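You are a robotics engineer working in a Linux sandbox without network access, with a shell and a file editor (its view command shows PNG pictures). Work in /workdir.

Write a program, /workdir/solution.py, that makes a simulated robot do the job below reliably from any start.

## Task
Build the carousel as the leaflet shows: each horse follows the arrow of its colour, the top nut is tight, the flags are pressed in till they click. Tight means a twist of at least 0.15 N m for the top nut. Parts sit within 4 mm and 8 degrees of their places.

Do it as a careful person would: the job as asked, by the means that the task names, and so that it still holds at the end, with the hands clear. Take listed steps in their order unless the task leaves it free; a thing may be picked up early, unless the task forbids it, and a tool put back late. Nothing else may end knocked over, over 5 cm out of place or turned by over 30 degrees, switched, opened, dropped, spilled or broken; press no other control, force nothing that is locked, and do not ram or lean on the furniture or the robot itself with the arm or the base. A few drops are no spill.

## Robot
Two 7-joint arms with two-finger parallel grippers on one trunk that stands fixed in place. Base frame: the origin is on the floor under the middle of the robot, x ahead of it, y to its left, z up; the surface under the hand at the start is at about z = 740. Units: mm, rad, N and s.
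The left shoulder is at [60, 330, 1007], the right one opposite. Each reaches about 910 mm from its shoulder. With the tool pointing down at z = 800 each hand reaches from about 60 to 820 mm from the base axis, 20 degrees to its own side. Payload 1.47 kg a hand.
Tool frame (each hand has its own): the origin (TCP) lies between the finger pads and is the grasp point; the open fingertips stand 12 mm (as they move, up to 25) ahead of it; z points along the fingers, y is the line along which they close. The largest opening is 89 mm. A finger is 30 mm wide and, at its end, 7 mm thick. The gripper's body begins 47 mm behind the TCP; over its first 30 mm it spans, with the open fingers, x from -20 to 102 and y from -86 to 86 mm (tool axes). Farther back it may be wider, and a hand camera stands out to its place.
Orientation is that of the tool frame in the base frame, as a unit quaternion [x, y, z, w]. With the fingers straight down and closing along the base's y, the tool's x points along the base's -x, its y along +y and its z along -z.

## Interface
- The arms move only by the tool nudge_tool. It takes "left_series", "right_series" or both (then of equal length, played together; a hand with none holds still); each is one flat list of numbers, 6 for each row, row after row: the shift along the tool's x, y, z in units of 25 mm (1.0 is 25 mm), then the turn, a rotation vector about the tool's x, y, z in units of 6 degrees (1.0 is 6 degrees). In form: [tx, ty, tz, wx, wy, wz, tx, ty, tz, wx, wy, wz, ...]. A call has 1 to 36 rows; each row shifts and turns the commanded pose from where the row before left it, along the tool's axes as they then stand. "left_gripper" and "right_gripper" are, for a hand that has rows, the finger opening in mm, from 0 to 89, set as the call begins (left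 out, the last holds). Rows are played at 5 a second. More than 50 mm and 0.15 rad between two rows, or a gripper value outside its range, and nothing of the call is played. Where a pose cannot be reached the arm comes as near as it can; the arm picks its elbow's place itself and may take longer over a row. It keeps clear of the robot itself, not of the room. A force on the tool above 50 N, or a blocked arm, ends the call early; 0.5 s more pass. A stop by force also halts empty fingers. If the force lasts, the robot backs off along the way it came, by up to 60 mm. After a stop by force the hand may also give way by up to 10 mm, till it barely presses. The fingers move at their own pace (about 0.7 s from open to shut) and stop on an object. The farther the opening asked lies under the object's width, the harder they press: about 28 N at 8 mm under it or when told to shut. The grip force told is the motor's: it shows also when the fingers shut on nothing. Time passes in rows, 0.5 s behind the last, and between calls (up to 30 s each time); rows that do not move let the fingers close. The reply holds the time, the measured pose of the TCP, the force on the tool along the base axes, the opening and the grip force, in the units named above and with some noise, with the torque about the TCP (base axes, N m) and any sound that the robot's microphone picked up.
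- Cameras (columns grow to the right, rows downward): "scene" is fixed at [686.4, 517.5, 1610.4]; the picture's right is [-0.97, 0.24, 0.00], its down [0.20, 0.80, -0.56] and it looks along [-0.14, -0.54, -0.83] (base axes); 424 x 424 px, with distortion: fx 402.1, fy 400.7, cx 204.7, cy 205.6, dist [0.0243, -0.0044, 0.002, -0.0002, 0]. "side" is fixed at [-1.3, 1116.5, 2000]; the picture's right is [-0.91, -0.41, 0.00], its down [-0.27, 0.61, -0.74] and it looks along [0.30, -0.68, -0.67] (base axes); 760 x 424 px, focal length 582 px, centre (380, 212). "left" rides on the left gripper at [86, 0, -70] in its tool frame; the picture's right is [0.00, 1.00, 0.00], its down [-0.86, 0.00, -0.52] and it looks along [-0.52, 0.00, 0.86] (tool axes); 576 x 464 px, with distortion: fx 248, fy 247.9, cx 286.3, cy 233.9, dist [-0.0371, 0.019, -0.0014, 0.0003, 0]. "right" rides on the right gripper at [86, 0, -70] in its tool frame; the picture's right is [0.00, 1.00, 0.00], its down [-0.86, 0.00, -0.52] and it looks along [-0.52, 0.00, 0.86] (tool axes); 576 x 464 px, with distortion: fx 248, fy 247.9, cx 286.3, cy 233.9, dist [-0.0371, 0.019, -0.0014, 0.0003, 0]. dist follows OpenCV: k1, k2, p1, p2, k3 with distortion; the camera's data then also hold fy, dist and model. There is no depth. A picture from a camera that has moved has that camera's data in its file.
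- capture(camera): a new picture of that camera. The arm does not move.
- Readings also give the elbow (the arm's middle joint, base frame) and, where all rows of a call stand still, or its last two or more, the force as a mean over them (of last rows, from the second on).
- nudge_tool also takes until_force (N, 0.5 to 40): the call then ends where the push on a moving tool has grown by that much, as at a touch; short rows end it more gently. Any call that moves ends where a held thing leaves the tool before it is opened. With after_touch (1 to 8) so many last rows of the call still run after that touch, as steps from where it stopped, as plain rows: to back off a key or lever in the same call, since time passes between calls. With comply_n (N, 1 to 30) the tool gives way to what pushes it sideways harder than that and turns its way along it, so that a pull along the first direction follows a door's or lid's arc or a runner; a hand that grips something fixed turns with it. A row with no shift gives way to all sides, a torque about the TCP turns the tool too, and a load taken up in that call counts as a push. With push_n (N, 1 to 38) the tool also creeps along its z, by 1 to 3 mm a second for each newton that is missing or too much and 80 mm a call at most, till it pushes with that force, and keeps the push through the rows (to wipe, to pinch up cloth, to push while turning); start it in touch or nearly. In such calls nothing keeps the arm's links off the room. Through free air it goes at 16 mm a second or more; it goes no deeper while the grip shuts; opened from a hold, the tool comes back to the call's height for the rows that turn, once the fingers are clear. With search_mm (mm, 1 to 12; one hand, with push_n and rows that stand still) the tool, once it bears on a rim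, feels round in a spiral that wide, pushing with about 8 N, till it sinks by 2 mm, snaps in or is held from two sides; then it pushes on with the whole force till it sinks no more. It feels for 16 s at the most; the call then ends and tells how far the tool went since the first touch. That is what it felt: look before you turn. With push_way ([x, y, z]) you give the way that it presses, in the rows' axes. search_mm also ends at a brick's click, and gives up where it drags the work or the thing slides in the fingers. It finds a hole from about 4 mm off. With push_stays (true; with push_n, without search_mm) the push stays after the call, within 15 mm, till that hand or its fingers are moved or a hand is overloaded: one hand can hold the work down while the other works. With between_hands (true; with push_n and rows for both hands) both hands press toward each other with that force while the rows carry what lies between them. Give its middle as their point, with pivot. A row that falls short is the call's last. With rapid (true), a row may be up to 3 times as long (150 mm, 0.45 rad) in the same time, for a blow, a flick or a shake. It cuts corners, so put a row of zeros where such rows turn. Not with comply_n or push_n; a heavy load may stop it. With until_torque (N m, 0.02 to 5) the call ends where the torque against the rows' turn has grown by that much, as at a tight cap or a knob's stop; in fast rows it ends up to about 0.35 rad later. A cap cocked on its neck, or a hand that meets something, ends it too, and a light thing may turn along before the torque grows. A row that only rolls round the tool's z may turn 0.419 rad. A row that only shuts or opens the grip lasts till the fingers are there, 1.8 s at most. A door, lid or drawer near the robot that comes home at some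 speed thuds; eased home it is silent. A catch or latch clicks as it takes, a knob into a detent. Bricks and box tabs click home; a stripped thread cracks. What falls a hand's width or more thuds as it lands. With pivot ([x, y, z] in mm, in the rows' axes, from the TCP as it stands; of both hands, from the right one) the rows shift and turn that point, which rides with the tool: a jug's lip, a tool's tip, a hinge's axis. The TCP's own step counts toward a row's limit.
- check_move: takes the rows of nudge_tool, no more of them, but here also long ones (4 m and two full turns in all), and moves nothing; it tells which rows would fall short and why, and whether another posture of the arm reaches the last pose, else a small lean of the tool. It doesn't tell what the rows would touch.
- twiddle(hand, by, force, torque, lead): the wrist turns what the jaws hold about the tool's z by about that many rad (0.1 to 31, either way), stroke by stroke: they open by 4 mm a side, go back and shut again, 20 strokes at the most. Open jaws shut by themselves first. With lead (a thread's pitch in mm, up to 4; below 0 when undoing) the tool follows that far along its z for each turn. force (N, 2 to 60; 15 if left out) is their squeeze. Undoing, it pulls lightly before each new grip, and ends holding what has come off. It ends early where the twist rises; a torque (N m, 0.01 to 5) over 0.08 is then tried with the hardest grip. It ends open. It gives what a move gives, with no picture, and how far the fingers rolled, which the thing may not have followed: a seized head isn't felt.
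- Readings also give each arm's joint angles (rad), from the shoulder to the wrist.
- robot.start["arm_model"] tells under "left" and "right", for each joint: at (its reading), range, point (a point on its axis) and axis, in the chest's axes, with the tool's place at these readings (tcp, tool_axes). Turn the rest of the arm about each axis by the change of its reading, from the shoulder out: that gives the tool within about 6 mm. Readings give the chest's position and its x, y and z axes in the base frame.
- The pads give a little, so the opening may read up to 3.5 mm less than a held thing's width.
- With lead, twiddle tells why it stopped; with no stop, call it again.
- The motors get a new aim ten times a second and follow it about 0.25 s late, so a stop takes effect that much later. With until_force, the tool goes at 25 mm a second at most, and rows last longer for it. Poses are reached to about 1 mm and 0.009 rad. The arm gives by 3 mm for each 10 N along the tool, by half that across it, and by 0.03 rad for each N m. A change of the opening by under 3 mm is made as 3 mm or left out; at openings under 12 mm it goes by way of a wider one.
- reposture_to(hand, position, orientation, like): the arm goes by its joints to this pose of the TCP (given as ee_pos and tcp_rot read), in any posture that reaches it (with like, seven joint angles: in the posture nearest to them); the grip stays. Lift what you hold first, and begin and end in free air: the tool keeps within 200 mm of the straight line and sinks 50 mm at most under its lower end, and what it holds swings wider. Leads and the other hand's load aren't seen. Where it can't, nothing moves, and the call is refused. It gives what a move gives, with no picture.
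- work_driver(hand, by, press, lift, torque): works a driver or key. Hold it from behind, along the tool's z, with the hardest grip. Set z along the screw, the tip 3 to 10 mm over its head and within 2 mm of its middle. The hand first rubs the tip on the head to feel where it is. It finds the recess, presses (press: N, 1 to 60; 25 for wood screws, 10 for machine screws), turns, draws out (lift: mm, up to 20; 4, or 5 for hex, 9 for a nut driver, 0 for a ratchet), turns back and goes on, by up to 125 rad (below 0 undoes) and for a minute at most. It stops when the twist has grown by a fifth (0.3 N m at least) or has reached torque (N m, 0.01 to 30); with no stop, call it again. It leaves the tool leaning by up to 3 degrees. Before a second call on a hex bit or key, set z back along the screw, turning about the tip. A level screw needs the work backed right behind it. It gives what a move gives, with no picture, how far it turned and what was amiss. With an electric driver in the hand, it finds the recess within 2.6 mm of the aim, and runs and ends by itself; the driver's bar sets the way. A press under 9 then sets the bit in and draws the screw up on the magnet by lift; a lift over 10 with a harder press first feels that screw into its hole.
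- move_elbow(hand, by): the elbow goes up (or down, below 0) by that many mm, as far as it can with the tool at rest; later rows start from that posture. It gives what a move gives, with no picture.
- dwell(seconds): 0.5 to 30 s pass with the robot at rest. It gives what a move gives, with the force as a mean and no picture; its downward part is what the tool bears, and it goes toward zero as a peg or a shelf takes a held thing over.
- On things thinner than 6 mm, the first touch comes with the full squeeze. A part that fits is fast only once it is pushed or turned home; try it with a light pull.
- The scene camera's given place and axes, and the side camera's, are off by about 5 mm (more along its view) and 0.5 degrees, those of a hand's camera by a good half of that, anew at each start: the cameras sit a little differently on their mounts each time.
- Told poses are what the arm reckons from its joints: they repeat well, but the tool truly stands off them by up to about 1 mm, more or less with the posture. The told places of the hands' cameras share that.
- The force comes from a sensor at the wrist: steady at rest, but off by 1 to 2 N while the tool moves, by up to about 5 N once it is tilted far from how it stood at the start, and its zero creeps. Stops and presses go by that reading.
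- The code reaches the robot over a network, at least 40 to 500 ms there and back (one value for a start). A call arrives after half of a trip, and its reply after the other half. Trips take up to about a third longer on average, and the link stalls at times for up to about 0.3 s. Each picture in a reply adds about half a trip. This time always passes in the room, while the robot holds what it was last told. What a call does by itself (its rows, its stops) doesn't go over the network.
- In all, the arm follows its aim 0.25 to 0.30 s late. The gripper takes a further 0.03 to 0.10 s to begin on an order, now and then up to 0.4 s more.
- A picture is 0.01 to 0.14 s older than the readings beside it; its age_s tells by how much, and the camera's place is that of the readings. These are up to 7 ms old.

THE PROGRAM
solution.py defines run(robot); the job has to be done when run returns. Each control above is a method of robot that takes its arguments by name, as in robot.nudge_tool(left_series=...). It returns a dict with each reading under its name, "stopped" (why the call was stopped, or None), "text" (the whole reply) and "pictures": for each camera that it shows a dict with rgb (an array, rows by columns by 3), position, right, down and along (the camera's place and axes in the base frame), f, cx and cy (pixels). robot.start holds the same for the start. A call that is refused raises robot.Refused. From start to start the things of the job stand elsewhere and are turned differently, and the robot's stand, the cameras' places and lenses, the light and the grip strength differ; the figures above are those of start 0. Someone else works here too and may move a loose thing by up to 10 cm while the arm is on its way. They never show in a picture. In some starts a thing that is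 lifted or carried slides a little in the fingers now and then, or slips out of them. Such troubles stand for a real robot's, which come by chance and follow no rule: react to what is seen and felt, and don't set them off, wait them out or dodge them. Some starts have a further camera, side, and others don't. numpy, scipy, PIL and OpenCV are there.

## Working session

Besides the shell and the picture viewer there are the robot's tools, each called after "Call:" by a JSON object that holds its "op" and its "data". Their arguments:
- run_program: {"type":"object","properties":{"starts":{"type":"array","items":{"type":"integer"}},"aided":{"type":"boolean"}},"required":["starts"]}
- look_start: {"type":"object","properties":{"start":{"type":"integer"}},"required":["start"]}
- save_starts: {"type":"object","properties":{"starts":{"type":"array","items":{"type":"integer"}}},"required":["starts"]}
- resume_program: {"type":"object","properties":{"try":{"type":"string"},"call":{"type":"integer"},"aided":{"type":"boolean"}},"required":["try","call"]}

Start 0 reads:
time_s: 0.0
left_ee_pos: [447.1, 254.5, 1008.8]
left_tcp_rot: [0.0, 1.0, 0.0, 0.001]
left_contact_force: [0.0, 0.0, 0.0]
left_moment: [0.0, 0.0, 0.0]
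left_opening: 88.8
left_grip_force: 0.1
left_joint angles: [1.33, -0.529, -0.944, 2.185, -0.438, 1.311, -2.566]
left_elbow: [71.9, 457.9, 1274.9]
right_ee_pos: [438.0, -148.9, 1018.7]
right_tcp_rot: [0.0, 1.0, 0.0, 0.0]
right_contact_force: [0.0, 0.0, 0.0]
right_moment: [0.0, 0.0, 0.0]
right_opening: 88.8
right_grip_force: 0.0
right_joint angles: [1.454, -0.333, -0.888, 2.094, -0.269, 1.272, -2.468]
right_elbow: [93.1, -399.0, 1294.9]
chest position: [0.0, 0.0, 1007.0]
chest axes: [[1.0, 0.0004, 0.0], [-0.0004, 1.0, 0.0], [0.0, 0.0, 1.0]]
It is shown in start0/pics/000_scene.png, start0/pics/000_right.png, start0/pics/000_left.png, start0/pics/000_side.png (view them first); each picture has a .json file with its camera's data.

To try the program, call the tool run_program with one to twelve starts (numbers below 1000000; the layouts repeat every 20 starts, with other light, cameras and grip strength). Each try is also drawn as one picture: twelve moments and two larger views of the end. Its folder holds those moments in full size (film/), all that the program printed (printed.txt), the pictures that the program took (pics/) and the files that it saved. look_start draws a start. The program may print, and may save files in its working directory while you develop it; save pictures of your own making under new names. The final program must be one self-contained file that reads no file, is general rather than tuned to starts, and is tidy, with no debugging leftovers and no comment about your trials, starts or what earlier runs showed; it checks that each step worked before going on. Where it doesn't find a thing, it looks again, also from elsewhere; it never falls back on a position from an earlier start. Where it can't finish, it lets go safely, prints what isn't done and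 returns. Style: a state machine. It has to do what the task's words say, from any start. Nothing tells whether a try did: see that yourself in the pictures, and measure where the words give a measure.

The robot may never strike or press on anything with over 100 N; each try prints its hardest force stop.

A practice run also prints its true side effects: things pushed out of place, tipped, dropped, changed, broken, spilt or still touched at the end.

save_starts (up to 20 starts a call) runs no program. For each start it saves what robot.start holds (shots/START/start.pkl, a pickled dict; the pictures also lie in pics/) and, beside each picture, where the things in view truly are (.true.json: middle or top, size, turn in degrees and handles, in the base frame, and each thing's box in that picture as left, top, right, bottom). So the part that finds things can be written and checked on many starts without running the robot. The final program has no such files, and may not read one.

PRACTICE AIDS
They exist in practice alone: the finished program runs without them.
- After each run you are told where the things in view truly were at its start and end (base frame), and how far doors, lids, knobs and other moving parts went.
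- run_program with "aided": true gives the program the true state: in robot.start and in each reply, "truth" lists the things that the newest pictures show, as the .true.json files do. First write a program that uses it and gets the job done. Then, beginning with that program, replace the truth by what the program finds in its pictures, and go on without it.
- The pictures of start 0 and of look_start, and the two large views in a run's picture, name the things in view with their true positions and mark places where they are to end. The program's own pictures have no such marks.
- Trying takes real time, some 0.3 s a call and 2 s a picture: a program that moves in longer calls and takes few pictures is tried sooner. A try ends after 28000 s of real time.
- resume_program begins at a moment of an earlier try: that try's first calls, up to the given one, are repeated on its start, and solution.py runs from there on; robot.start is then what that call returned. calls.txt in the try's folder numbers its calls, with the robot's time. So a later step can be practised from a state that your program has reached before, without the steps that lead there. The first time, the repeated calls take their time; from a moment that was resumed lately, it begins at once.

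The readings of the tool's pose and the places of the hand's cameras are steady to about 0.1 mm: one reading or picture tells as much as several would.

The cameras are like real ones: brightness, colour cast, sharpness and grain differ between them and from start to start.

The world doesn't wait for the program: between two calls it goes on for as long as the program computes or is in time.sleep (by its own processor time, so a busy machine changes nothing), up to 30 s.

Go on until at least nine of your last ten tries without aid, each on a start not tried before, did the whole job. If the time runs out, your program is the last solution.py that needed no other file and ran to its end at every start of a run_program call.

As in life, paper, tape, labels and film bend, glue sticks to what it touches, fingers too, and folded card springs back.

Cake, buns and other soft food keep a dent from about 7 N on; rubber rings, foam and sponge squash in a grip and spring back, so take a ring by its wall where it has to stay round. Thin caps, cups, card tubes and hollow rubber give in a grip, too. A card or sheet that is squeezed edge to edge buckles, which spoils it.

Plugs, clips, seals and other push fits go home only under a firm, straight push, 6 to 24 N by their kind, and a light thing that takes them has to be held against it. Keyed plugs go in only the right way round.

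```bash
cd /workdir; ls -laR . | head -50; cat start0/pics/*.json; nproc; free -g
```

```text
.:
total 16
drwxr-xr-x  4 agent agent 4096 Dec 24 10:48 .
drwxr-xr-x 22 root  root  4096 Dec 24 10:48 ..
drwxr-xr-x  2 agent agent 4096 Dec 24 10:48 pics
drwxr-xr-x  3 agent agent 4096 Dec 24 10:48 start0

./pics:
total 8
drwxr-xr-x 2 agent agent 4096 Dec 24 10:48 .
drwxr-xr-x 4 agent agent 4096 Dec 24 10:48 ..

./start0:
total 12
drwxr-xr-x 3 agent agent 4096 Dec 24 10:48 .
drwxr-xr-x 4 agent agent 4096 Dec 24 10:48 ..
drwxr-xr-x 2 agent agent 4096 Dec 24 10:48 pics

./start0/pics:
total 1448
drwxr-xr-x 2 agent agent   4096 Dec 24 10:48 .
drwxr-xr-x 3 agent agent   4096 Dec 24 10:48 ..
-rw-r--r-- 1 agent agent    272 Jan  1  1970 000_left.json
-rw-r--r-- 1 agent agent 411380 Jan  1  1970 000_left.png
-rw-r--r-- 1 agent agent    271 Jan  1  1970 000_right.json
-rw-r--r-- 1 agent agent 319243 Jan  1  1970 000_right.png
-rw-r--r-- 1 agent agent    274 Jan  1  1970 000_scene.json
-rw-r--r-- 1 agent agent 288673 Jan  1  1970 000_scene.png
-rw-r--r-- 1 agent agent    196 Jan  1  1970 000_side.json
-rw-r--r-- 1 agent agent 434003 Jan  1  1970 000_side.png
{"position": [359.9, 255.5, 1078.6], "right": [0.0011, 1.0, 0.0005], "down": [0.8552, -0.0012, 0.5182], "along": [0.5182, -0.0001, -0.8552], "f": 248.0, "cx": 286.3, "cy": 233.9, "fy": 247.9, "dist": [-0.0371, 0.019, -0.0014, 0.0003, 0], "model": "radial", "age_s": 0.045}{"position": [351.3, -149.0, 1088.3], "right": [0.0006, 1.0, 0.0001], "down": [0.856, -0.0005, 0.5171], "along": [0.5171, -0.0002, -0.856], "f": 248.0, "cx": 286.3, "cy": 233.9, "fy": 247.9, "dist": [-0.0371, 0.019, -0.0014, 0.0003, 0], "model": "radial", "age_s": 0.027}{"position": [686.4, 517.5, 1610.4], "right": [-0.9704, 0.2413, 0.0], "down": [0.1997, 0.8031, -0.5614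], "along": [-0.1355, -0.5448, -0.8276], "f": 402.1, "cx": 204.7, "cy": 205.6, "fy": 400.7, "dist": [0.0243, -0.0044, 0.002, -0.0002, 0], "model": "radial", "age_s": 0.097}{"position": [-1.3, 1116.5, 2000.0], "right": [-0.9133, -0.4072, 0.0], "down": [-0.2726, 0.6113, -0.743], "along": [0.3026, -0.6786, -0.6693], "f": 582.5, "cx": 380.0, "cy": 212.0, "age_s": 0.115}2
               total        used        free      shared  buff/cache   available
Mem:               3           0           3           0           0           3
Swap:              0           0           0
```

View /workdir/start0/pics/000_scene.png

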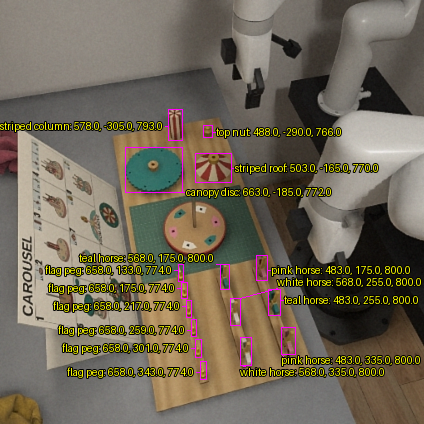

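View /workdir/start0/pics/000_right.png

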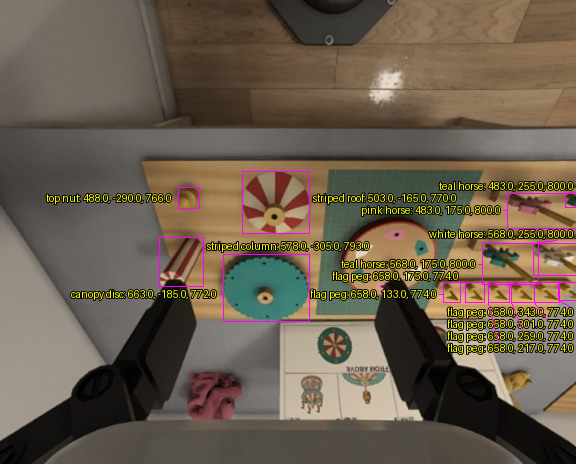

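View /workdir/start0/pics/000_left.png

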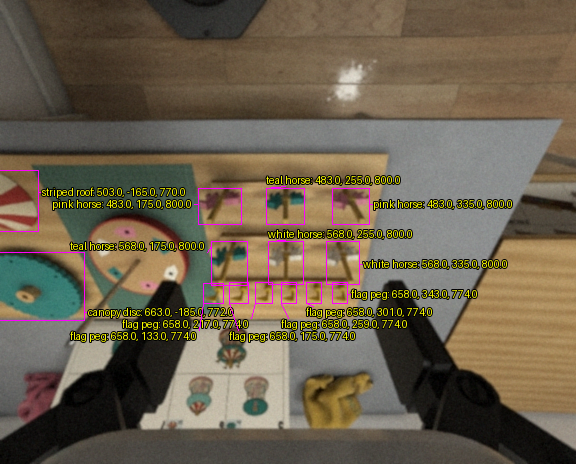

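View /workdir/start0/pics/000_side.png

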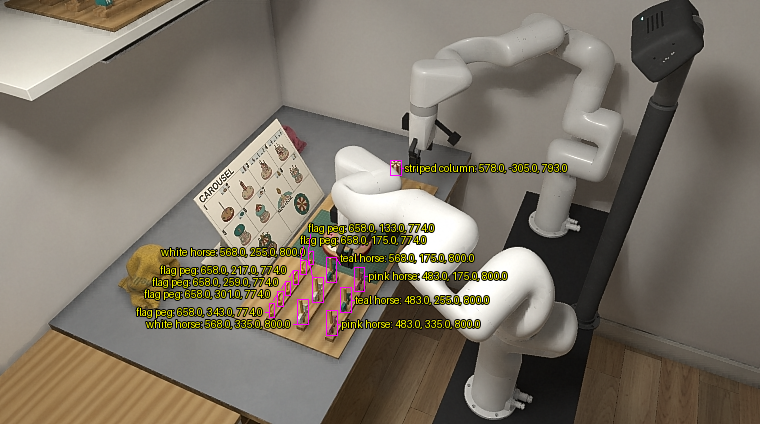

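Call:
{"op": "save_starts", "data": {"starts": [0,1,2,3,4,5,6,7,8,9,10,11,12,13,14,15,16,17,18,19]}}

```text
shots/0: start.pkl, pics/000_scene.true.json, pics/000_right.true.json, pics/000_left.true.json, pics/000_side.true.json
shots/1: start.pkl, pics/000_scene.true.json, pics/000_right.true.json, pics/000_left.true.json, pics/000_side.true.json
shots/2: start.pkl, pics/000_scene.true.json, pics/000_right.true.json, pics/000_left.true.json, pics/000_side.true.json
shots/3: start.pkl, pics/000_scene.true.json, pics/000_right.true.json, pics/000_left.true.json, pics/000_side.true.json
shots/4: start.pkl, pics/000_scene.true.json, pics/000_right.true.json, pics/000_left.true.json, pics/000_side.true.json
shots/5: start.pkl, pics/000_scene.true.json, pics/000_right.true.json, pics/000_left.true.json, pics/000_side.true.json
shots/6: start.pkl, pics/000_scene.true.json, pics/000_right.true.json, pics/000_left.true.json, pics/000_side.true.json
shots/7: start.pkl, pics/000_scene.true.json, pics/000_right.true.json, pics/000_left.true.json, pics/000_side.true.json
shots/8: start.pkl, pics/000_scene.true.json, pics/000_right.true.json, pics/000_left.true.json, pics/000_side.true.json
shots/9: start.pkl, pics/000_scene.true.json, pics/000_right.true.json, pics/000_left.true.json, pics/000_side.true.json
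shots/10: start.pkl, pics/000_scene.true.json, pics/000_right.true.json, pics/000_left.true.json, pics/000_side.true.json
shots/11: start.pkl, pics/000_scene.true.json, pics/000_right.true.json, pics/000_left.true.json, pics/000_side.true.json
shots/12: start.pkl, pics/000_scene.true.json, pics/000_right.true.json, pics/000_left.true.json, pics/000_side.true.json
shots/13: start.pkl, pics/000_scene.true.json, pics/000_right.true.json, pics/000_left.true.json, pics/000_side.true.json
shots/14: start.pkl, pics/000_scene.true.json, pics/000_right.true.json, pics/000_left.true.json, pics/000_side.true.json
shots/15: start.pkl, pics/000_scene.true.json, pics/000_right.true.json, pics/000_left.true.json, pics/000_side.true.json
shots/16: start.pkl, pics/000_scene.true.json, pics/000_right.true.json, pics/000_left.true.json, pics/000_side.true.json
shots/17: start.pkl, pics/000_scene.true.json, pics/000_right.true.json, pics/000_left.true.json, pics/000_side.true.json
shots/18: start.pkl, pics/000_scene.true.json, pics/000_right.true.json, pics/000_left.true.json, pics/000_side.true.json
shots/19: start.pkl, pics/000_scene.true.json, pics/000_right.true.json, pics/000_left.true.json, pics/000_side.true.json
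```

```bash
cd /workdir; ls -R shots | head -40; cat shots/0/pics/*right*.true.json; python3 -V; python3 -c "import cv2, scipy, numpy; print(cv2.__version__, scipy.__version__, numpy.__version__)"; pip list 2>/dev/null
```

```text
shots:
0
1
10
11
12
13
14
15
16
17
18
19
2
3
4
5
6
7
8
9

shots/0:
pics
start.pkl

shots/0/pics:
000_left.json
000_left.png
000_left.true.json
000_right.json
000_right.png
000_right.true.json
000_scene.json
000_scene.png
000_scene.true.json
000_side.json
000_side.png
000_side.true.json

{"time_s": 0.0, "things": [{"name": "striped column", "centre": [578.0, -305.0, 793.0], "size": [34.0, 34.0, 88.0], "yaw": -90.0, "tilt": 0, "foot_top_z": [749.0, 837.0], "box": [159, 237, 203, 286]}, {"name": "pink horse", "centre": [483.0, 335.0, 800.0], "size": [48.0, 8.0, 102.0], "yaw": -90.0, "tilt": 0, "foot_top_z": [749.0, 851.0]}, {"name": "white horse", "centre": [568.0, 255.0, 800.0], "size": [48.0, 8.0, 102.0], "yaw": -90.0, "tilt": 0, "foot_top_z": [749.0, 851.0], "box": [533, 243, 580, 275]}, {"name": "teal horse", "centre": [483.0, 255.0, 800.0], "size": [48.0, 8.0, 102.0], "yaw": -90.0, "tilt": 0, "foot_top_z": [749.0, 851.0], "box": [565, 193, 580, 207]}, {"name": "pink horse", "centre": [483.0, 175.0, 800.0], "size": [48.0, 8.0, 102.0], "yaw": -90.0, "tilt": 0, "foot_top_z": [749.0, 851.0], "box": [507, 193, 579, 228]}, {"name": "white horse", "centre": [568.0, 335.0, 800.0], "size": [48.0, 8.0, 102.0], "yaw": -90.0, "tilt": 0, "foot_top_z": [749.0, 851.0]}, {"name": "teal horse", "centre": [568.0, 175.0, 800.0], "size": [48.0, 8.0, 102.0], "yaw": -90.0, "tilt": 0, "foot_top_z": [749.0, 851.0], "box": [482, 243, 538, 284]}, {"name": "canopy disc", "centre": [663.0, -185.0, 772.0], "size": [152.0, 150.0, 23.0], "yaw": -90.0, "tilt": 0, "foot_top_z":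 [761.0, 784.0], "box": [223, 254, 309, 321]}, {"name": "striped roof", "centre": [503.0, -165.0, 770.0], "size": [100.0, 100.0, 42.0], "yaw": -90.0, "tilt": 0, "foot_top_z": [749.0, 791.0], "box": [242, 171, 309, 233]}, {"name": "top nut", "centre": [488.0, -290.0, 766.0], "size": [25.0, 25.0, 34.0], "yaw": 90.0, "tilt": 0, "foot_top_z": [749.0, 782.0], "box": [178, 187, 199, 208]}, {"name": "flag peg", "centre": [658.0, 343.0, 774.0], "size": [26.0, 12.0, 45.0], "yaw": -90.0, "tilt": 0, "foot_top_z": [752.0, 797.0], "box": [558, 282, 580, 300]}, {"name": "flag peg", "centre": [658.0, 301.0, 774.0], "size": [26.0, 12.0, 45.0], "yaw": -90.0, "tilt": 0, "foot_top_z": [752.0, 797.0], "box": [534, 282, 559, 302]}, {"name": "flag peg", "centre": [658.0, 259.0, 774.0], "size": [26.0, 12.0, 45.0], "yaw": -90.0, "tilt": 0, "foot_top_z": [752.0, 797.0], "box": [511, 282, 534, 302]}, {"name": "flag peg", "centre": [658.0, 217.0, 774.0], "size": [26.0, 12.0, 45.0], "yaw": -90.0, "tilt": 0, "foot_top_z": [752.0, 797.0], "box": [488, 282, 509, 302]}, {"name": "flag peg", "centre": [658.0, 175.0, 774.0], "size": [26.0, 12.0, 45.0], "yaw": -90.0, "tilt": 0, "foot_top_z": [752.0, 797.0], "box": [465, 282, 484, 302]}, {"name": "flag peg", "centre": [658.0, 133.0, 774.0], "size": [26.0, 12.0, 45.0], "yaw": -90.0, "tilt": 0, "foot_top_z": [752.0, 797.0], "box": [443, 282, 460, 302]}]}Python 3.13.15
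4.12.0 1.16.1 2.3.5
```

```bash
cd /workdir; cat > show.py <<'E'
import json,sys,pickle,numpy as np,cv2,glob
for s in range(20):
    T={}
    for f in glob.glob(f'shots/{s}/pics/*.true.json'):
        for t in json.load(open(f))['things']:
            T[(t['name'],tuple(t['centre']))]=t
    d=pickle.load(open(f'shots/{s}/start.pkl','rb'))
    print('==',s,list(d['pictures']),d['left_ee_pos'],d['right_ee_pos'],d['chest position'] if 'chest position' in d else None)
    for k in sorted(T): 
        t=T[k]; print('  ',t['name'],t['centre'],t['size'],t['yaw'],t['foot_top_z'])
E
python3 show.py | head -130; python3 -c "
import pickle
d=pickle.load(open('shots/0/start.pkl','rb'))
for k,v in d.items():
    if k!='pictures': print(k,v)
print({k:(v if k!='rgb' else v.shape) for k,v in d['pictures']['left'].items()})
"
```

```text
== 0 ['scene', 'right', 'left', 'side'] [447.1, 254.5, 1008.8] [438.0, -148.9, 1018.7] [0.0, 0.0, 1007.0]
   canopy disc [663.0, -185.0, 772.0] [152.0, 150.0, 23.0] -90.0 [761.0, 784.0]
   flag peg [658.0, 133.0, 774.0] [26.0, 12.0, 45.0] -90.0 [752.0, 797.0]
   flag peg [658.0, 175.0, 774.0] [26.0, 12.0, 45.0] -90.0 [752.0, 797.0]
   flag peg [658.0, 217.0, 774.0] [26.0, 12.0, 45.0] -90.0 [752.0, 797.0]
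   flag peg [658.0, 259.0, 774.0] [26.0, 12.0, 45.0] -90.0 [752.0, 797.0]
   flag peg [658.0, 301.0, 774.0] [26.0, 12.0, 45.0] -90.0 [752.0, 797.0]
   flag peg [658.0, 343.0, 774.0] [26.0, 12.0, 45.0] -90.0 [752.0, 797.0]
   pink horse [483.0, 175.0, 800.0] [48.0, 8.0, 102.0] -90.0 [749.0, 851.0]
   pink horse [483.0, 335.0, 800.0] [48.0, 8.0, 102.0] -90.0 [749.0, 851.0]
   striped column [578.0, -305.0, 793.0] [34.0, 34.0, 88.0] -90.0 [749.0, 837.0]
   striped roof [503.0, -165.0, 770.0] [100.0, 100.0, 42.0] -90.0 [749.0, 791.0]
   teal horse [483.0, 255.0, 800.0] [48.0, 8.0, 102.0] -90.0 [749.0, 851.0]
   teal horse [568.0, 175.0, 800.0] [48.0, 8.0, 102.0] -90.0 [749.0, 851.0]
   top nut [488.0, -290.0, 766.0] [25.0, 25.0, 34.0] 90.0 [749.0, 782.0]
   white horse [568.0, 255.0, 800.0] [48.0, 8.0, 102.0] -90.0 [749.0, 851.0]
   white horse [568.0, 335.0, 800.0] [48.0, 8.0, 102.0] -90.0 [749.0, 851.0]
== 1 ['scene', 'right', 'left', 'side'] [407.9, 218.1, 1082.1] [375.9, -110.2, 1086.1] [0.1, -0.0, 1007.1]
   canopy disc [663.0, -185.0, 772.0] [152.0, 150.0, 23.0] -90.0 [761.0, 784.0]
   flag peg [658.0, 133.0, 774.0] [26.0, 12.0, 45.0] -90.0 [752.0, 797.0]
   flag peg [658.0, 175.0, 774.0] [26.0, 12.0, 45.0] -90.0 [752.0, 797.0]
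   flag peg [658.0, 217.0, 774.0] [26.0, 12.0, 45.0] -90.0 [752.0, 797.0]
   flag peg [658.0, 259.0, 774.0] [26.0, 12.0, 45.0] -90.0 [752.0, 797.0]
   flag peg [658.0, 301.0, 774.0] [26.0, 12.0, 45.0] -90.0 [752.0, 797.0]
   flag peg [658.0, 343.0, 774.0] [26.0, 12.0, 45.0] -90.0 [752.0, 797.0]
   pink horse [483.0, 175.0, 800.0] [48.0, 8.0, 102.0] -90.0 [749.0, 851.0]
   pink horse [483.0, 335.0, 800.0] [48.0, 8.0, 102.0] -90.0 [749.0, 851.0]
   striped column [578.0, -305.0, 793.0] [34.0, 34.0, 88.0] -90.0 [749.0, 837.0]
   striped roof [503.0, -165.0, 770.0] [100.0, 100.0, 42.0] -90.0 [749.0, 791.0]
   teal horse [483.0, 255.0, 800.0] [48.0, 8.0, 102.0] -90.0 [749.0, 851.0]
   teal horse [568.0, 175.0, 800.0] [48.0, 8.0, 102.0] -90.0 [749.0, 851.0]
   top nut [488.0, -290.0, 766.0] [25.0, 25.0, 34.0] 90.0 [749.0, 782.0]
   white horse [568.0, 255.0, 800.0] [48.0, 8.0, 102.0] -90.0 [749.0, 851.0]
   white horse [568.0, 335.0, 800.0] [48.0, 8.0, 102.0] -90.0 [749.0, 851.0]
== 2 ['scene', 'right', 'left', 'side'] [334.9, 621.3, 1096.8] [443.6, -131.1, 1003.6] [0.0, 0.0, 1006.7]
   canopy disc [663.0, -185.0, 772.0] [152.0, 150.0, 23.0] -90.0 [761.0, 784.0]
   flag peg [658.0, 133.0, 774.0] [26.0, 12.0, 45.0] -90.0 [752.0, 797.0]
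   flag peg [658.0, 175.0, 774.0] [26.0, 12.0, 45.0] -90.0 [752.0, 797.0]
   flag peg [658.0, 217.0, 774.0] [26.0, 12.0, 45.0] -90.0 [752.0, 797.0]
   flag peg [658.0, 259.0, 774.0] [26.0, 12.0, 45.0] -90.0 [752.0, 797.0]
   flag peg [658.0, 301.0, 774.0] [26.0, 12.0, 45.0] -90.0 [752.0, 797.0]
   flag peg [658.0, 343.0, 774.0] [26.0, 12.0, 45.0] -90.0 [752.0, 797.0]
   pink horse [483.0, 175.0, 800.0] [48.0, 8.0, 102.0] -90.0 [749.0, 851.0]
   pink horse [483.0, 335.0, 800.0] [48.0, 8.0, 102.0] -90.0 [749.0, 851.0]
   striped column [578.0, -305.0, 793.0] [34.0, 34.0, 88.0] -90.0 [749.0, 837.0]
   striped roof [503.0, -165.0, 770.0] [100.0, 100.0, 42.0] -90.0 [749.0, 791.0]
   teal horse [483.0, 255.0, 800.0] [48.0, 8.0, 102.0] -90.0 [749.0, 851.0]
   teal horse [568.0, 175.0, 800.0] [48.0, 8.0, 102.0] -90.0 [749.0, 851.0]
   top nut [488.0, -290.0, 766.0] [25.0, 25.0, 34.0] 90.0 [749.0, 782.0]
   white horse [568.0, 255.0, 800.0] [48.0, 8.0, 102.0] -90.0 [749.0, 851.0]
   white horse [568.0, 335.0, 800.0] [48.0, 8.0, 102.0] -90.0 [749.0, 851.0]
== 3 ['scene', 'right', 'left', 'side'] [333.9, 621.9, 1092.4] [424.5, -183.9, 1025.2] [-0.1, 0.1, 1006.9]
   canopy disc [663.0, -185.0, 772.0] [152.0, 150.0, 23.0] -90.0 [761.0, 784.0]
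   flag peg [658.0, 133.0, 774.0] [26.0, 12.0, 45.0] -90.0 [752.0, 797.0]
   flag peg [658.0, 175.0, 774.0] [26.0, 12.0, 45.0] -90.0 [752.0, 797.0]
   flag peg [658.0, 217.0, 774.0] [26.0, 12.0, 45.0] -90.0 [752.0, 797.0]
   flag peg [658.0, 259.0, 774.0] [26.0, 12.0, 45.0] -90.0 [752.0, 797.0]
   flag peg [658.0, 301.0, 774.0] [26.0, 12.0, 45.0] -90.0 [752.0, 797.0]
   flag peg [658.0, 343.0, 774.0] [26.0, 12.0, 45.0] -90.0 [752.0, 797.0]
   pink horse [483.0, 175.0, 800.0] [48.0, 8.0, 102.0] -90.0 [749.0, 851.0]
   pink horse [483.0, 335.0, 800.0] [48.0, 8.0, 102.0] -90.0 [749.0, 851.0]
   striped column [578.0, -305.0, 793.0] [34.0, 34.0, 88.0] -90.0 [749.0, 837.0]
   striped roof [503.0, -165.0, 770.0] [100.0, 100.0, 42.0] -90.0 [749.0, 791.0]
   teal horse [483.0, 255.0, 800.0] [48.0, 8.0, 102.0] -90.0 [749.0, 851.0]
   teal horse [568.0, 175.0, 800.0] [48.0, 8.0, 102.0] -90.0 [749.0, 851.0]
   top nut [488.0, -290.0, 766.0] [25.0, 25.0, 34.0] 90.0 [749.0, 782.0]
   white horse [568.0, 255.0, 800.0] [48.0, 8.0, 102.0] -90.0 [749.0, 851.0]
   white horse [568.0, 335.0, 800.0] [48.0, 8.0, 102.0] -90.0 [749.0, 851.0]
== 4 ['scene', 'right', 'left', 'side'] [334.7, 622.0, 1009.8] [378.2, -101.6, 1066.1] [0.1, -0.0, 1007.0]
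   canopy disc [663.0, -185.0, 772.0] [152.0, 150.0, 23.0] -90.0 [761.0, 784.0]
   flag peg [658.0, 133.0, 774.0] [26.0, 12.0, 45.0] -90.0 [752.0, 797.0]
   flag peg [658.0, 175.0, 774.0] [26.0, 12.0, 45.0] -90.0 [752.0, 797.0]
   flag peg [658.0, 217.0, 774.0] [26.0, 12.0, 45.0] -90.0 [752.0, 797.0]
   flag peg [658.0, 259.0, 774.0] [26.0, 12.0, 45.0] -90.0 [752.0, 797.0]
   flag peg [658.0, 301.0, 774.0] [26.0, 12.0, 45.0] -90.0 [752.0, 797.0]
   flag peg [658.0, 343.0, 774.0] [26.0, 12.0, 45.0] -90.0 [752.0, 797.0]
   pink horse [483.0, 175.0, 800.0] [48.0, 8.0, 102.0] -90.0 [749.0, 851.0]
   pink horse [483.0, 335.0, 800.0] [48.0, 8.0, 102.0] -90.0 [749.0, 851.0]
   striped column [578.0, -305.0, 793.0] [34.0, 34.0, 88.0] -90.0 [749.0, 837.0]
   striped roof [503.0, -165.0, 770.0] [100.0, 100.0, 42.0] -90.0 [749.0, 791.0]
   teal horse [483.0, 255.0, 800.0] [48.0, 8.0, 102.0] -90.0 [749.0, 851.0]
   teal horse [568.0, 175.0, 800.0] [48.0, 8.0, 102.0] -90.0 [749.0, 851.0]
   top nut [488.0, -290.0, 766.0] [25.0, 25.0, 34.0] 90.0 [749.0, 782.0]
   white horse [568.0, 255.0, 800.0] [48.0, 8.0, 102.0] -90.0 [749.0, 851.0]
   white horse [568.0, 335.0, 800.0] [48.0, 8.0, 102.0] -90.0 [749.0, 851.0]
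== 5 ['scene', 'right', 'left', 'side'] [438.8, 227.1, 1030.9] [600.9, -270.7, 991.9] [0.1, -0.2, 1007.0]
   canopy disc [663.0, -185.0, 772.0] [152.0, 150.0, 23.0] -90.0 [761.0, 784.0]
   flag peg [658.0, 133.0, 774.0] [26.0, 12.0, 45.0] -90.0 [752.0, 797.0]
   flag peg [658.0, 175.0, 774.0] [26.0, 12.0, 45.0] -90.0 [752.0, 797.0]
   flag peg [658.0, 217.0, 774.0] [26.0, 12.0, 45.0] -90.0 [752.0, 797.0]
   flag peg [658.0, 259.0, 774.0] [26.0, 12.0, 45.0] -90.0 [752.0, 797.0]
   flag peg [658.0, 301.0, 774.0] [26.0, 12.0, 45.0] -90.0 [752.0, 797.0]
   flag peg [658.0, 343.0, 774.0] [26.0, 12.0, 45.0] -90.0 [752.0, 797.0]
   pink horse [483.0, 175.0, 800.0] [48.0, 8.0, 102.0] -90.0 [749.0, 851.0]
   pink horse [483.0, 335.0, 800.0] [48.0, 8.0, 102.0] -90.0 [749.0, 851.0]
   striped column [578.0, -305.0, 793.0] [34.0, 34.0, 88.0] -90.0 [749.0, 837.0]
   striped roof [503.0, -165.0, 770.0] [100.0, 100.0, 42.0] -90.0 [749.0, 791.0]
   teal horse [483.0, 255.0, 800.0] [48.0, 8.0, 102.0] -90.0 [749.0, 851.0]
   teal horse [568.0, 175.0, 800.0] [48.0, 8.0, 102.0] -90.0 [749.0, 851.0]
   top nut [488.0, -290.0, 766.0] [25.0, 25.0, 34.0] 90.0 [749.0, 782.0]
   white horse [568.0, 255.0, 800.0] [48.0, 8.0, 102.0] -90.0 [749.0, 851.0]
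   white horse [568.0, 335.0, 800.0] [48.0, 8.0, 102.0] -90.0 [749.0, 851.0]
== 6 ['scene', 'right', 'left', 'side'] [431.8, 166.2, 1068.9] [427.0, -178.2, 1071.9] [-0.1, 0.0, 1007.1]
   canopy disc [663.0, -185.0, 772.0] [152.0, 150.0, 23.0] -90.0 [761.0, 784.0]
   flag peg [658.0, 133.0, 774.0] [26.0, 12.0, 45.0] -90.0 [752.0, 797.0]
   flag peg [658.0, 175.0, 774.0] [26.0, 12.0, 45.0] -90.0 [752.0, 797.0]
   flag peg [658.0, 217.0, 774.0] [26.0, 12.0, 45.0] -90.0 [752.0, 797.0]
   flag peg [658.0, 259.0, 774.0] [26.0, 12.0, 45.0] -90.0 [752.0, 797.0]
   flag peg [658.0, 301.0, 774.0] [26.0, 12.0, 45.0] -90.0 [752.0, 797.0]
   flag peg [658.0, 343.0, 774.0] [26.0, 12.0, 45.0] -90.0 [752.0, 797.0]
   pink horse [483.0, 175.0, 800.0] [48.0, 8.0, 102.0] -90.0 [749.0, 851.0]
   pink horse [483.0, 335.0, 800.0] [48.0, 8.0, 102.0] -90.0 [749.0, 851.0]
   striped column [578.0, -305.0, 793.0] [34.0, 34.0, 88.0] -90.0 [749.0, 837.0]
   striped roof [503.0, -165.0, 770.0] [100.0, 100.0, 42.0] -90.0 [749.0, 791.0]
   teal horse [483.0, 255.0, 800.0] [48.0, 8.0, 102.0] -90.0 [749.0, 851.0]
   teal horse [568.0, 175.0, 800.0] [48.0, 8.0, 102.0] -90.0 [749.0, 851.0]
   top nut [488.0, -290.0, 766.0] [25.0, 25.0, 34.0] 90.0 [749.0, 782.0]
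   white horse [568.0, 255.0, 800.0] [48.0, 8.0, 102.0] -90.0 [749.0, 851.0]
   white horse [568.0, 335.0, 800.0] [48.0, 8.0, 102.0] -90.0 [749.0, 851.0]
== 7 ['scene', 'right', 'left', 'side'] [430.8, 168.9, 1046.7] [438.5, -149.1, 1055.8] [0.1, -0.1, 1007.0]
   canopy disc [663.0, -185.0, 772.0] [152.0, 150.0, 23.0] -90.0 [761.0, 784.0]
   flag peg [658.0, 133.0, 774.0] [26.0, 12.0, 45.0] -90.0 [752.0, 797.0]
   flag peg [658.0, 175.0, 774.0] [26.0, 12.0, 45.0] -90.0 [752.0, 797.0]
   flag peg [658.0, 217.0, 774.0] [26.0, 12.0, 45.0] -90.0 [752.0, 797.0]
   flag peg [658.0, 259.0, 774.0] [26.0, 12.0, 45.0] -90.0 [752.0, 797.0]
   flag peg [658.0, 301.0, 774.0] [26.0, 12.0, 45.0] -90.0 [752.0, 797.0]
   flag peg [658.0, 343.0, 774.0] [26.0, 12.0, 45.0] -90.0 [752.0, 797.0]
   pink horse [483.0, 175.0, 800.0] [48.0, 8.0, 102.0] -90.0 [749.0, 851.0]
   pink horse [483.0, 335.0, 800.0] [48.0, 8.0, 102.0] -90.0 [749.0, 851.0]
   striped column [578.0, -305.0, 793.0] [34.0, 34.0, 88.0] -90.0 [749.0, 837.0]
stopped None
text time_s: 0.0
left_ee_pos: [447.1, 254.5, 1008.8]
left_tcp_rot: [0.0, 1.0, 0.0, 0.001]
left_contact_force: [0.0, 0.0, 0.0]
left_moment: [0.0, 0.0, 0.0]
left_opening: 88.8
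left_grip_force: 0.1
left_joint angles: [1.33, -0.529, -0.944, 2.185, -0.438, 1.311, -2.566]
left_elbow: [71.9, 457.9, 1274.9]
right_ee_pos: [438.0, -148.9, 1018.7]
right_tcp_rot: [0.0, 1.0, 0.0, 0.0]
right_contact_force: [0.0, 0.0, 0.0]
right_moment: [0.0, 0.0, 0.0]
right_opening: 88.8
right_grip_force: 0.0
right_joint angles: [1.454, -0.333, -0.888, 2.094, -0.269, 1.272, -2.468]
right_elbow: [93.1, -399.0, 1294.9]
chest position: [0.0, 0.0, 1007.0]
chest axes: [[1.0, 0.0004, 0.0], [-0.0004, 1.0, 0.0], [0.0, 0.0, 1.0]]
time_s 0.0
left_ee_pos [447.1, 254.5, 1008.8]
left_tcp_rot [0.0, 1.0, 0.0, 0.001]
left_contact_force [0.0, 0.0, 0.0]
left_moment [0.0, 0.0, 0.0]
left_opening 88.8
left_grip_force 0.1
left_joint angles [1.33, -0.529, -0.944, 2.185, -0.438, 1.311, -2.566]
left_elbow [71.9, 457.9, 1274.9]
right_ee_pos [438.0, -148.9, 1018.7]
right_tcp_rot [0.0, 1.0, 0.0, 0.0]
right_contact_force [0.0, 0.0, 0.0]
right_moment [0.0, 0.0, 0.0]
right_opening 88.8
right_grip_force 0.0
right_joint angles [1.454, -0.333, -0.888, 2.094, -0.269, 1.272, -2.468]
right_elbow [93.1, -399.0, 1294.9]
chest position [0.0, 0.0, 1007.0]
chest axes [[1.0, 0.0004, 0.0], [-0.0004, 1.0, 0.0], [0.0, 0.0, 1.0]]
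arm_model {'left': {'at': [1.33012, -0.52883, -0.94492, 2.18515, -0.43773, 1.31127, -2.56598], 'range': [[-3.05433, 3.05433], [-2.02458, 2.05949], [-3.05433, 3.05433], [-0.05236, 3.15905], [-3.05433, 3.05433], [-1.65806, 3.10669], [-3.05433, 3.05433]], 'point': [[60.0, 330.0, 0.0], [60.0, 330.0, 0.0], [24.8, 473.6, 253.0], [72.4, 457.9, 268.5], [383.1, 295.5, 248.6], [383.1, 295.5, 248.6], [447.0, 254.2, 151.7]], 'axis': [[0.0, 0.0, -1.0], [0.9712, 0.2383, 0.0], [0.1202, -0.49, -0.8634], [0.4022, 0.8192, -0.4089], [-0.811, 0.526, 0.2562], [0.5444, 0.8388, 0.001], [-0.0009, -0.0006, 1.0]], 'slides': [False, False, False, False, False, False, False], 'tcp': [447.1, 254.2, 1.9], 'tool_axes': [[-1.0, 0.0, -0.0009], [0.0, 1.0, 0.0006], [0.0009, 0.0006, -1.0]]}, 'right': {'at': [1.45421, -0.33249, -0.8882, 2.09405, -0.26791, 1.27252, -2.46772], 'range': [[-3.05433, 3.05433], [-2.02458, 2.05949], [-3.05433, 3.05433], [-0.05236, 3.15905], [-3.05433, 3.05433], [-1.65806, 3.10669], [-3.05433, 3.05433]], 'point': [[60.0, -330.0, 0.0], [60.0, -330.0, 0.0], [48.9, -425.0, 277.0], [93.0, -398.6, 287.8], [378.7, -196.6, 258.5], [378.7, -196.6, 258.5], [438.0, -149.1, 161.5]], 'axis': [[0.0, 0.0, 1.0], [-0.9932, 0.1163, 0.0], [-0.038, -0.3242, 0.9452], [-0.5412, 0.8018, 0.2533], [0.7466, 0.5968, -0.294], [-0.6243, 0.7812, 0.0002], [-0.0003, 0.0001, -1.0]], 'slides': [False, False, False, False, False, False, False], 'tcp': [438.0, -149.1, 11.7], 'tool_axes': [[-1.0, -0.0005, 0.0003], [-0.0005, 1.0, 0.0001], [-0.0003, 0.0001, -1.0]]}}
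{'position': array([ 359.9,  255.5, 1078.6]), 'right': array([1.1e-03, 1.0e+00, 5.0e-04]), 'down': array([ 0.8552, -0.0012,  0.5182]), 'along': array([ 5.182e-01, -1.000e-04, -8.552e-01]), 'f': 248.0, 'cx': 286.3, 'cy': 233.9, 'fy': 247.9, 'dist': array([-0.0371,  0.019 , -0.0014,  0.0003,  0.    ]), 'model': 'radial', 'age_s': 0.045, 'rgb': (464, 576, 3)}Traceback (most recent call last):
  File "/workdir/show.py", line 10, in <module>
    t=T[k]; print('  ',t['name'],t['centre'],t['size'],t['yaw'],t['foot_top_z'])
            ~~~~~^^^^^^^^^^^^^^^^^^^^^^^^^^^^^^^^^^^^^^^^^^^^^^^^^^^^^^^^^^^^^^^
BrokenPipeError: [Errno 32] Broken pipe
```

```bash
cd /workdir; mkdir -p v; python3 -c "
import cv2,numpy as np
ims=[cv2.imread(f'shots/{s}/pics/000_scene.png') for s in range(20)]
print([i.shape for i in ims])
ims=[cv2.resize(i,(424,424)) for i in ims]
cv2.imwrite('v/a.png',np.vstack([np.hstack(ims[r*4:r*4+4]) for r in range(3)]))
cv2.imwrite('v/b.png',np.vstack([np.hstack(ims[r*4:r*4+4]) for r in range(3,5)]))
"
```

```text
[(424, 424, 3), (424, 424, 3), (424, 424, 3), (424, 424, 3), (424, 424, 3), (424, 424, 3), (424, 424, 3), (424, 424, 3), (424, 424, 3), (424, 424, 3), (424, 424, 3), (424, 424, 3), (424, 424, 3), (424, 424, 3), (424, 424, 3), (424, 424, 3), (424, 424, 3), (424, 424, 3), (424, 424, 3), (424, 424, 3)]
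```

View /workdir/v/a.png

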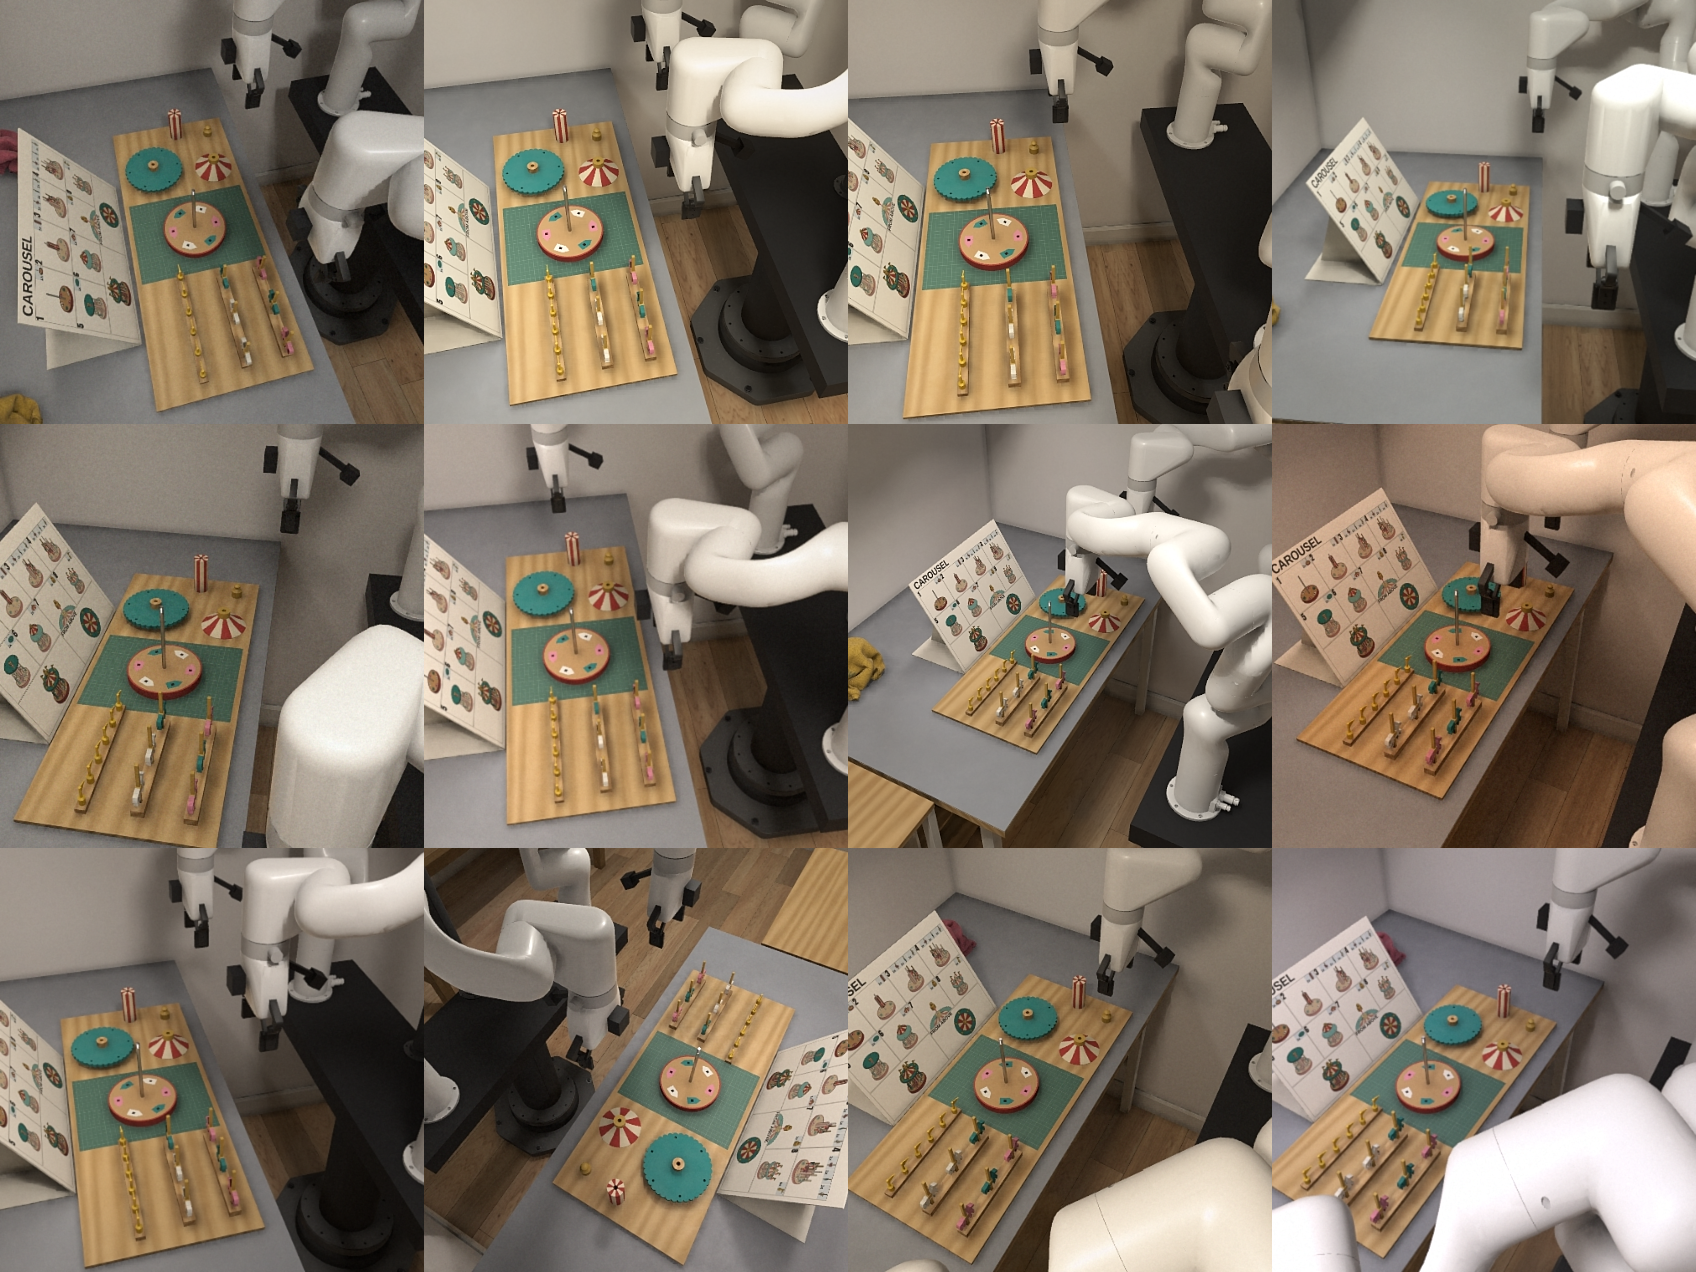

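```bash
cd /workdir; cat > show.py <<'E'
import json,sys,pickle,numpy as np,cv2,glob
ref=None
for s in range(20):
    T={}
    for f in glob.glob(f'shots/{s}/pics/*.true.json'):
        for t in json.load(open(f))['things']:
            T[(t['name'],tuple(t['centre']),t['yaw'])]=t
    d=pickle.load(open(f'shots/{s}/start.pkl','rb'))
    if ref is None: ref=set(T)
    print('==',s,d['left_ee_pos'],d['left_tcp_rot'],d['right_ee_pos'],d['right_tcp_rot'],len(T),set(T)-ref, d['pictures']['left']['rgb'].shape,d['pictures']['left']['f'],d['pictures']['right']['f'], len(d['pictures']))
    print('     ',d['left_joint angles'],d['right_joint angles'])
E
python3 show.py
```

```text
== 0 [447.1, 254.5, 1008.8] [0.0, 1.0, 0.0, 0.001] [438.0, -148.9, 1018.7] [0.0, 1.0, 0.0, 0.0] 16 set() (464, 576, 3) 248.0 248.0 4
      [1.33, -0.529, -0.944, 2.185, -0.438, 1.311, -2.566] [1.454, -0.333, -0.888, 2.094, -0.269, 1.272, -2.468]
== 1 [407.9, 218.1, 1082.1] [0.001, 1.0, 0.0, 0.0] [375.9, -110.2, 1086.1] [0.0, 1.0, 0.0, 0.0] 16 set() (464, 576, 3) 248.0 248.0 4
      [0.644, -0.398, -0.265, 2.087, -0.103, 1.44, -2.731] [0.845, -0.323, -0.195, 2.019, -0.063, 1.44, -2.475]
== 2 [334.9, 621.3, 1096.8] [0.0, 1.0, 0.0, 0.0] [443.6, -131.1, 1003.6] [0.0, 1.0, 0.0, 0.0] 16 set() (464, 576, 3) 248.0 248.0 4
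      [-0.967, -0.264, 0.129, 1.939, 0.033, 1.463, 2.295] [0.93, -0.162, -0.422, 2.094, -0.072, 1.196, -2.606]
== 3 [333.9, 621.9, 1092.4] [-0.001, 1.0, 0.001, 0.0] [424.5, -183.9, 1025.2] [-0.001, 1.0, 0.0, 0.0] 16 set() (464, 576, 3) 248.0 248.0 4
      [-0.969, -0.265, 0.129, 1.953, 0.033, 1.449, 2.297] [1.424, -0.485, -0.864, 2.155, -0.374, 1.333, -2.429]
== 4 [334.7, 622.0, 1009.8] [0.0, 1.0, 0.001, 0.0] [378.2, -101.6, 1066.1] [0.0, 1.0, 0.0, 0.0] 16 set() (464, 576, 3) 248.0 248.0 4
      [-0.862, -0.257, 0.042, 2.183, 0.01, 1.211, 2.316] [0.869, -0.304, -0.209, 2.059, -0.063, 1.381, -2.461]
== 5 [438.8, 227.1, 1030.9] [0.0, 1.0, 0.0, -0.001] [600.9, -270.7, 991.9] [-0.001, 1.0, 0.0, 0.0] 16 set() (464, 576, 3) 248.0 248.0 4
      [1.272, -0.468, -0.834, 2.14, -0.349, 1.344, -2.566] [-0.942, 0.717, 1.45, 1.63, -0.719, 1.447, -2.566]
== 6 [431.8, 166.2, 1068.9] [0.0, 1.0, 0.0, 0.0] [427.0, -178.2, 1071.9] [-0.001, 1.0, 0.0, 0.001] 16 set() (464, 576, 3) 248.0 248.0 4
      [0.691, -0.255, -0.239, 2.005, -0.061, 1.384, -2.672] [1.454, -0.466, -0.841, 2.014, -0.346, 1.457, -2.435]
== 7 [430.8, 168.9, 1046.7] [0.0, 1.0, 0.0, 0.0] [438.5, -149.1, 1055.8] [0.0, 1.0, 0.0, 0.001] 16 set() (464, 576, 3) 248.0 248.0 4
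      [0.693, -0.262, -0.248, 2.075, -0.066, 1.321, -2.672] [1.511, -0.363, -0.902, 1.995, -0.288, 1.384, -2.445]
== 8 [410.6, 214.0, 1063.5] [-0.001, 1.0, 0.0, 0.0] [426.1, -182.8, 1045.9] [0.001, 1.0, -0.001, 0.001] 16 set() (464, 576, 3) 248.0 248.0 4
      [0.651, -0.389, -0.271, 2.133, -0.103, 1.386, -2.721] [1.452, -0.492, -0.862, 2.094, -0.375, 1.395, -2.419]
== 9 [427.2, 178.7, 1059.0] [-0.001, 1.0, 0.0, 0.0] [445.1, -127.3, 1021.8] [-0.001, 1.0, 0.001, 0.001] 16 set() (464, 576, 3) 248.0 248.0 4
      [0.684, -0.288, -0.251, 2.063, -0.073, 1.36, -2.683] [0.82, -0.155, -0.314, 2.042, -0.051, 1.244, -2.618]
== 10 [335.0, 621.6, 1030.2] [0.0, 1.0, 0.0, 0.0] [430.3, -169.9, 1019.8] [-0.001, 1.0, 0.003, -0.001] 16 set() (464, 576, 3) 248.0 248.0 4
      [-0.965, -0.265, 0.133, 2.131, 0.037, 1.274, 2.295] [1.438, -0.424, -0.88, 2.138, -0.332, 1.299, -2.447]
== 11 [334.6, 621.0, 1023.3] [-0.003, 1.0, -0.001, 0.003] [367.9, -133.9, 1083.9] [0.001, 1.0, 0.001, -0.001] 16 set() (464, 576, 3) 248.0 248.0 4
      [-0.967, -0.267, 0.134, 2.154, 0.044, 1.25, 2.295] [1.045, -0.419, -0.379, 2.08, -0.15, 1.456, -2.424]
== 12 [405.9, 222.1, 1035.6] [0.0, 1.0, -0.001, 0.001] [434.2, -160.7, 1033.8] [0.0, 1.0, -0.002, 0.0] 16 set() (464, 576, 3) 248.0 248.0 4
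      [0.651, -0.415, -0.29, 2.231, -0.119, 1.311, -2.726] [1.447, -0.384, -0.873, 2.079, -0.302, 1.33, -2.454]
== 13 [499.6, 240.9, 1001.8] [0.0, 1.0, 0.0, 0.0] [380.4, -93.0, 1095.5] [0.0, 1.0, 0.0, 0.0] 16 set() (464, 576, 3) 248.0 248.0 4
      [0.604, -0.098, -0.389, 2.04, -0.04, 1.194, -2.909] [0.81, -0.271, -0.145, 1.95, -0.038, 1.459, -2.468]
== 14 [428.0, 175.9, 1068.7] [0.0, 1.0, 0.0, 0.0] [435.2, -157.6, 994.2] [-0.001, 1.0, 0.0, 0.0] 16 set() (464, 576, 3) 248.0 248.0 4
      [0.684, -0.279, -0.246, 2.028, -0.07, 1.386, -2.683] [1.454, -0.358, -0.911, 2.173, -0.3, 1.21, -2.459]
== 15 [426.9, 178.3, 1059.6] [0.0, 1.0, 0.0, 0.0] [356.5, -160.1, 1087.2] [-0.001, 1.0, -0.001, -0.001] 16 set() (464, 576, 3) 248.0 248.0 4
      [0.684, -0.288, -0.251, 2.061, -0.072, 1.361, -2.684] [1.112, -0.52, -0.44, 2.128, -0.215, 1.497, -2.402]
== 16 [454.5, 206.7, 1086.0] [-0.001, 1.0, -0.001, 0.0] [433.3, -163.2, 996.4] [-0.001, 1.0, 0.0, 0.0] 16 set() (464, 576, 3) 248.0 248.0 4
      [1.108, -0.297, -0.684, 1.929, -0.185, 1.447, -2.67] [1.45, -0.384, -0.908, 2.18, -0.319, 1.223, -2.452]
== 17 [334.6, 621.3, 1099.5] [-0.001, 1.0, 0.0, 0.0] [440.0, -143.4, 1043.0] [0.0, 1.0, -0.001, -0.001] 16 set() (464, 576, 3) 248.0 248.0 4
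      [-0.967, -0.26, 0.129, 1.929, 0.035, 1.471, 2.297] [1.454, -0.312, -0.871, 2.018, -0.244, 1.337, -2.475]
== 18 [417.4, 200.3, 1048.5] [0.0, 1.0, 0.001, 0.0] [442.9, -135.7, 1061.5] [0.0, 1.0, 0.0, 0.0] 16 set() (464, 576, 3) 248.0 248.0 4
      [0.67, -0.349, -0.271, 2.143, -0.096, 1.339, -2.705] [0.981, -0.192, -0.461, 1.953, -0.087, 1.361, -2.597]
== 19 [401.5, 229.8, 1063.8] [0.0, 1.0, 0.0, 0.0] [443.7, -131.4, 1060.2] [0.0, 1.0, 0.0, 0.0] 16 set() (464, 576, 3) 248.0 248.0 4
      [0.635, -0.438, -0.279, 2.168, -0.119, 1.398, -2.74] [0.979, -0.182, -0.456, 1.948, -0.08, 1.358, -2.595]
```

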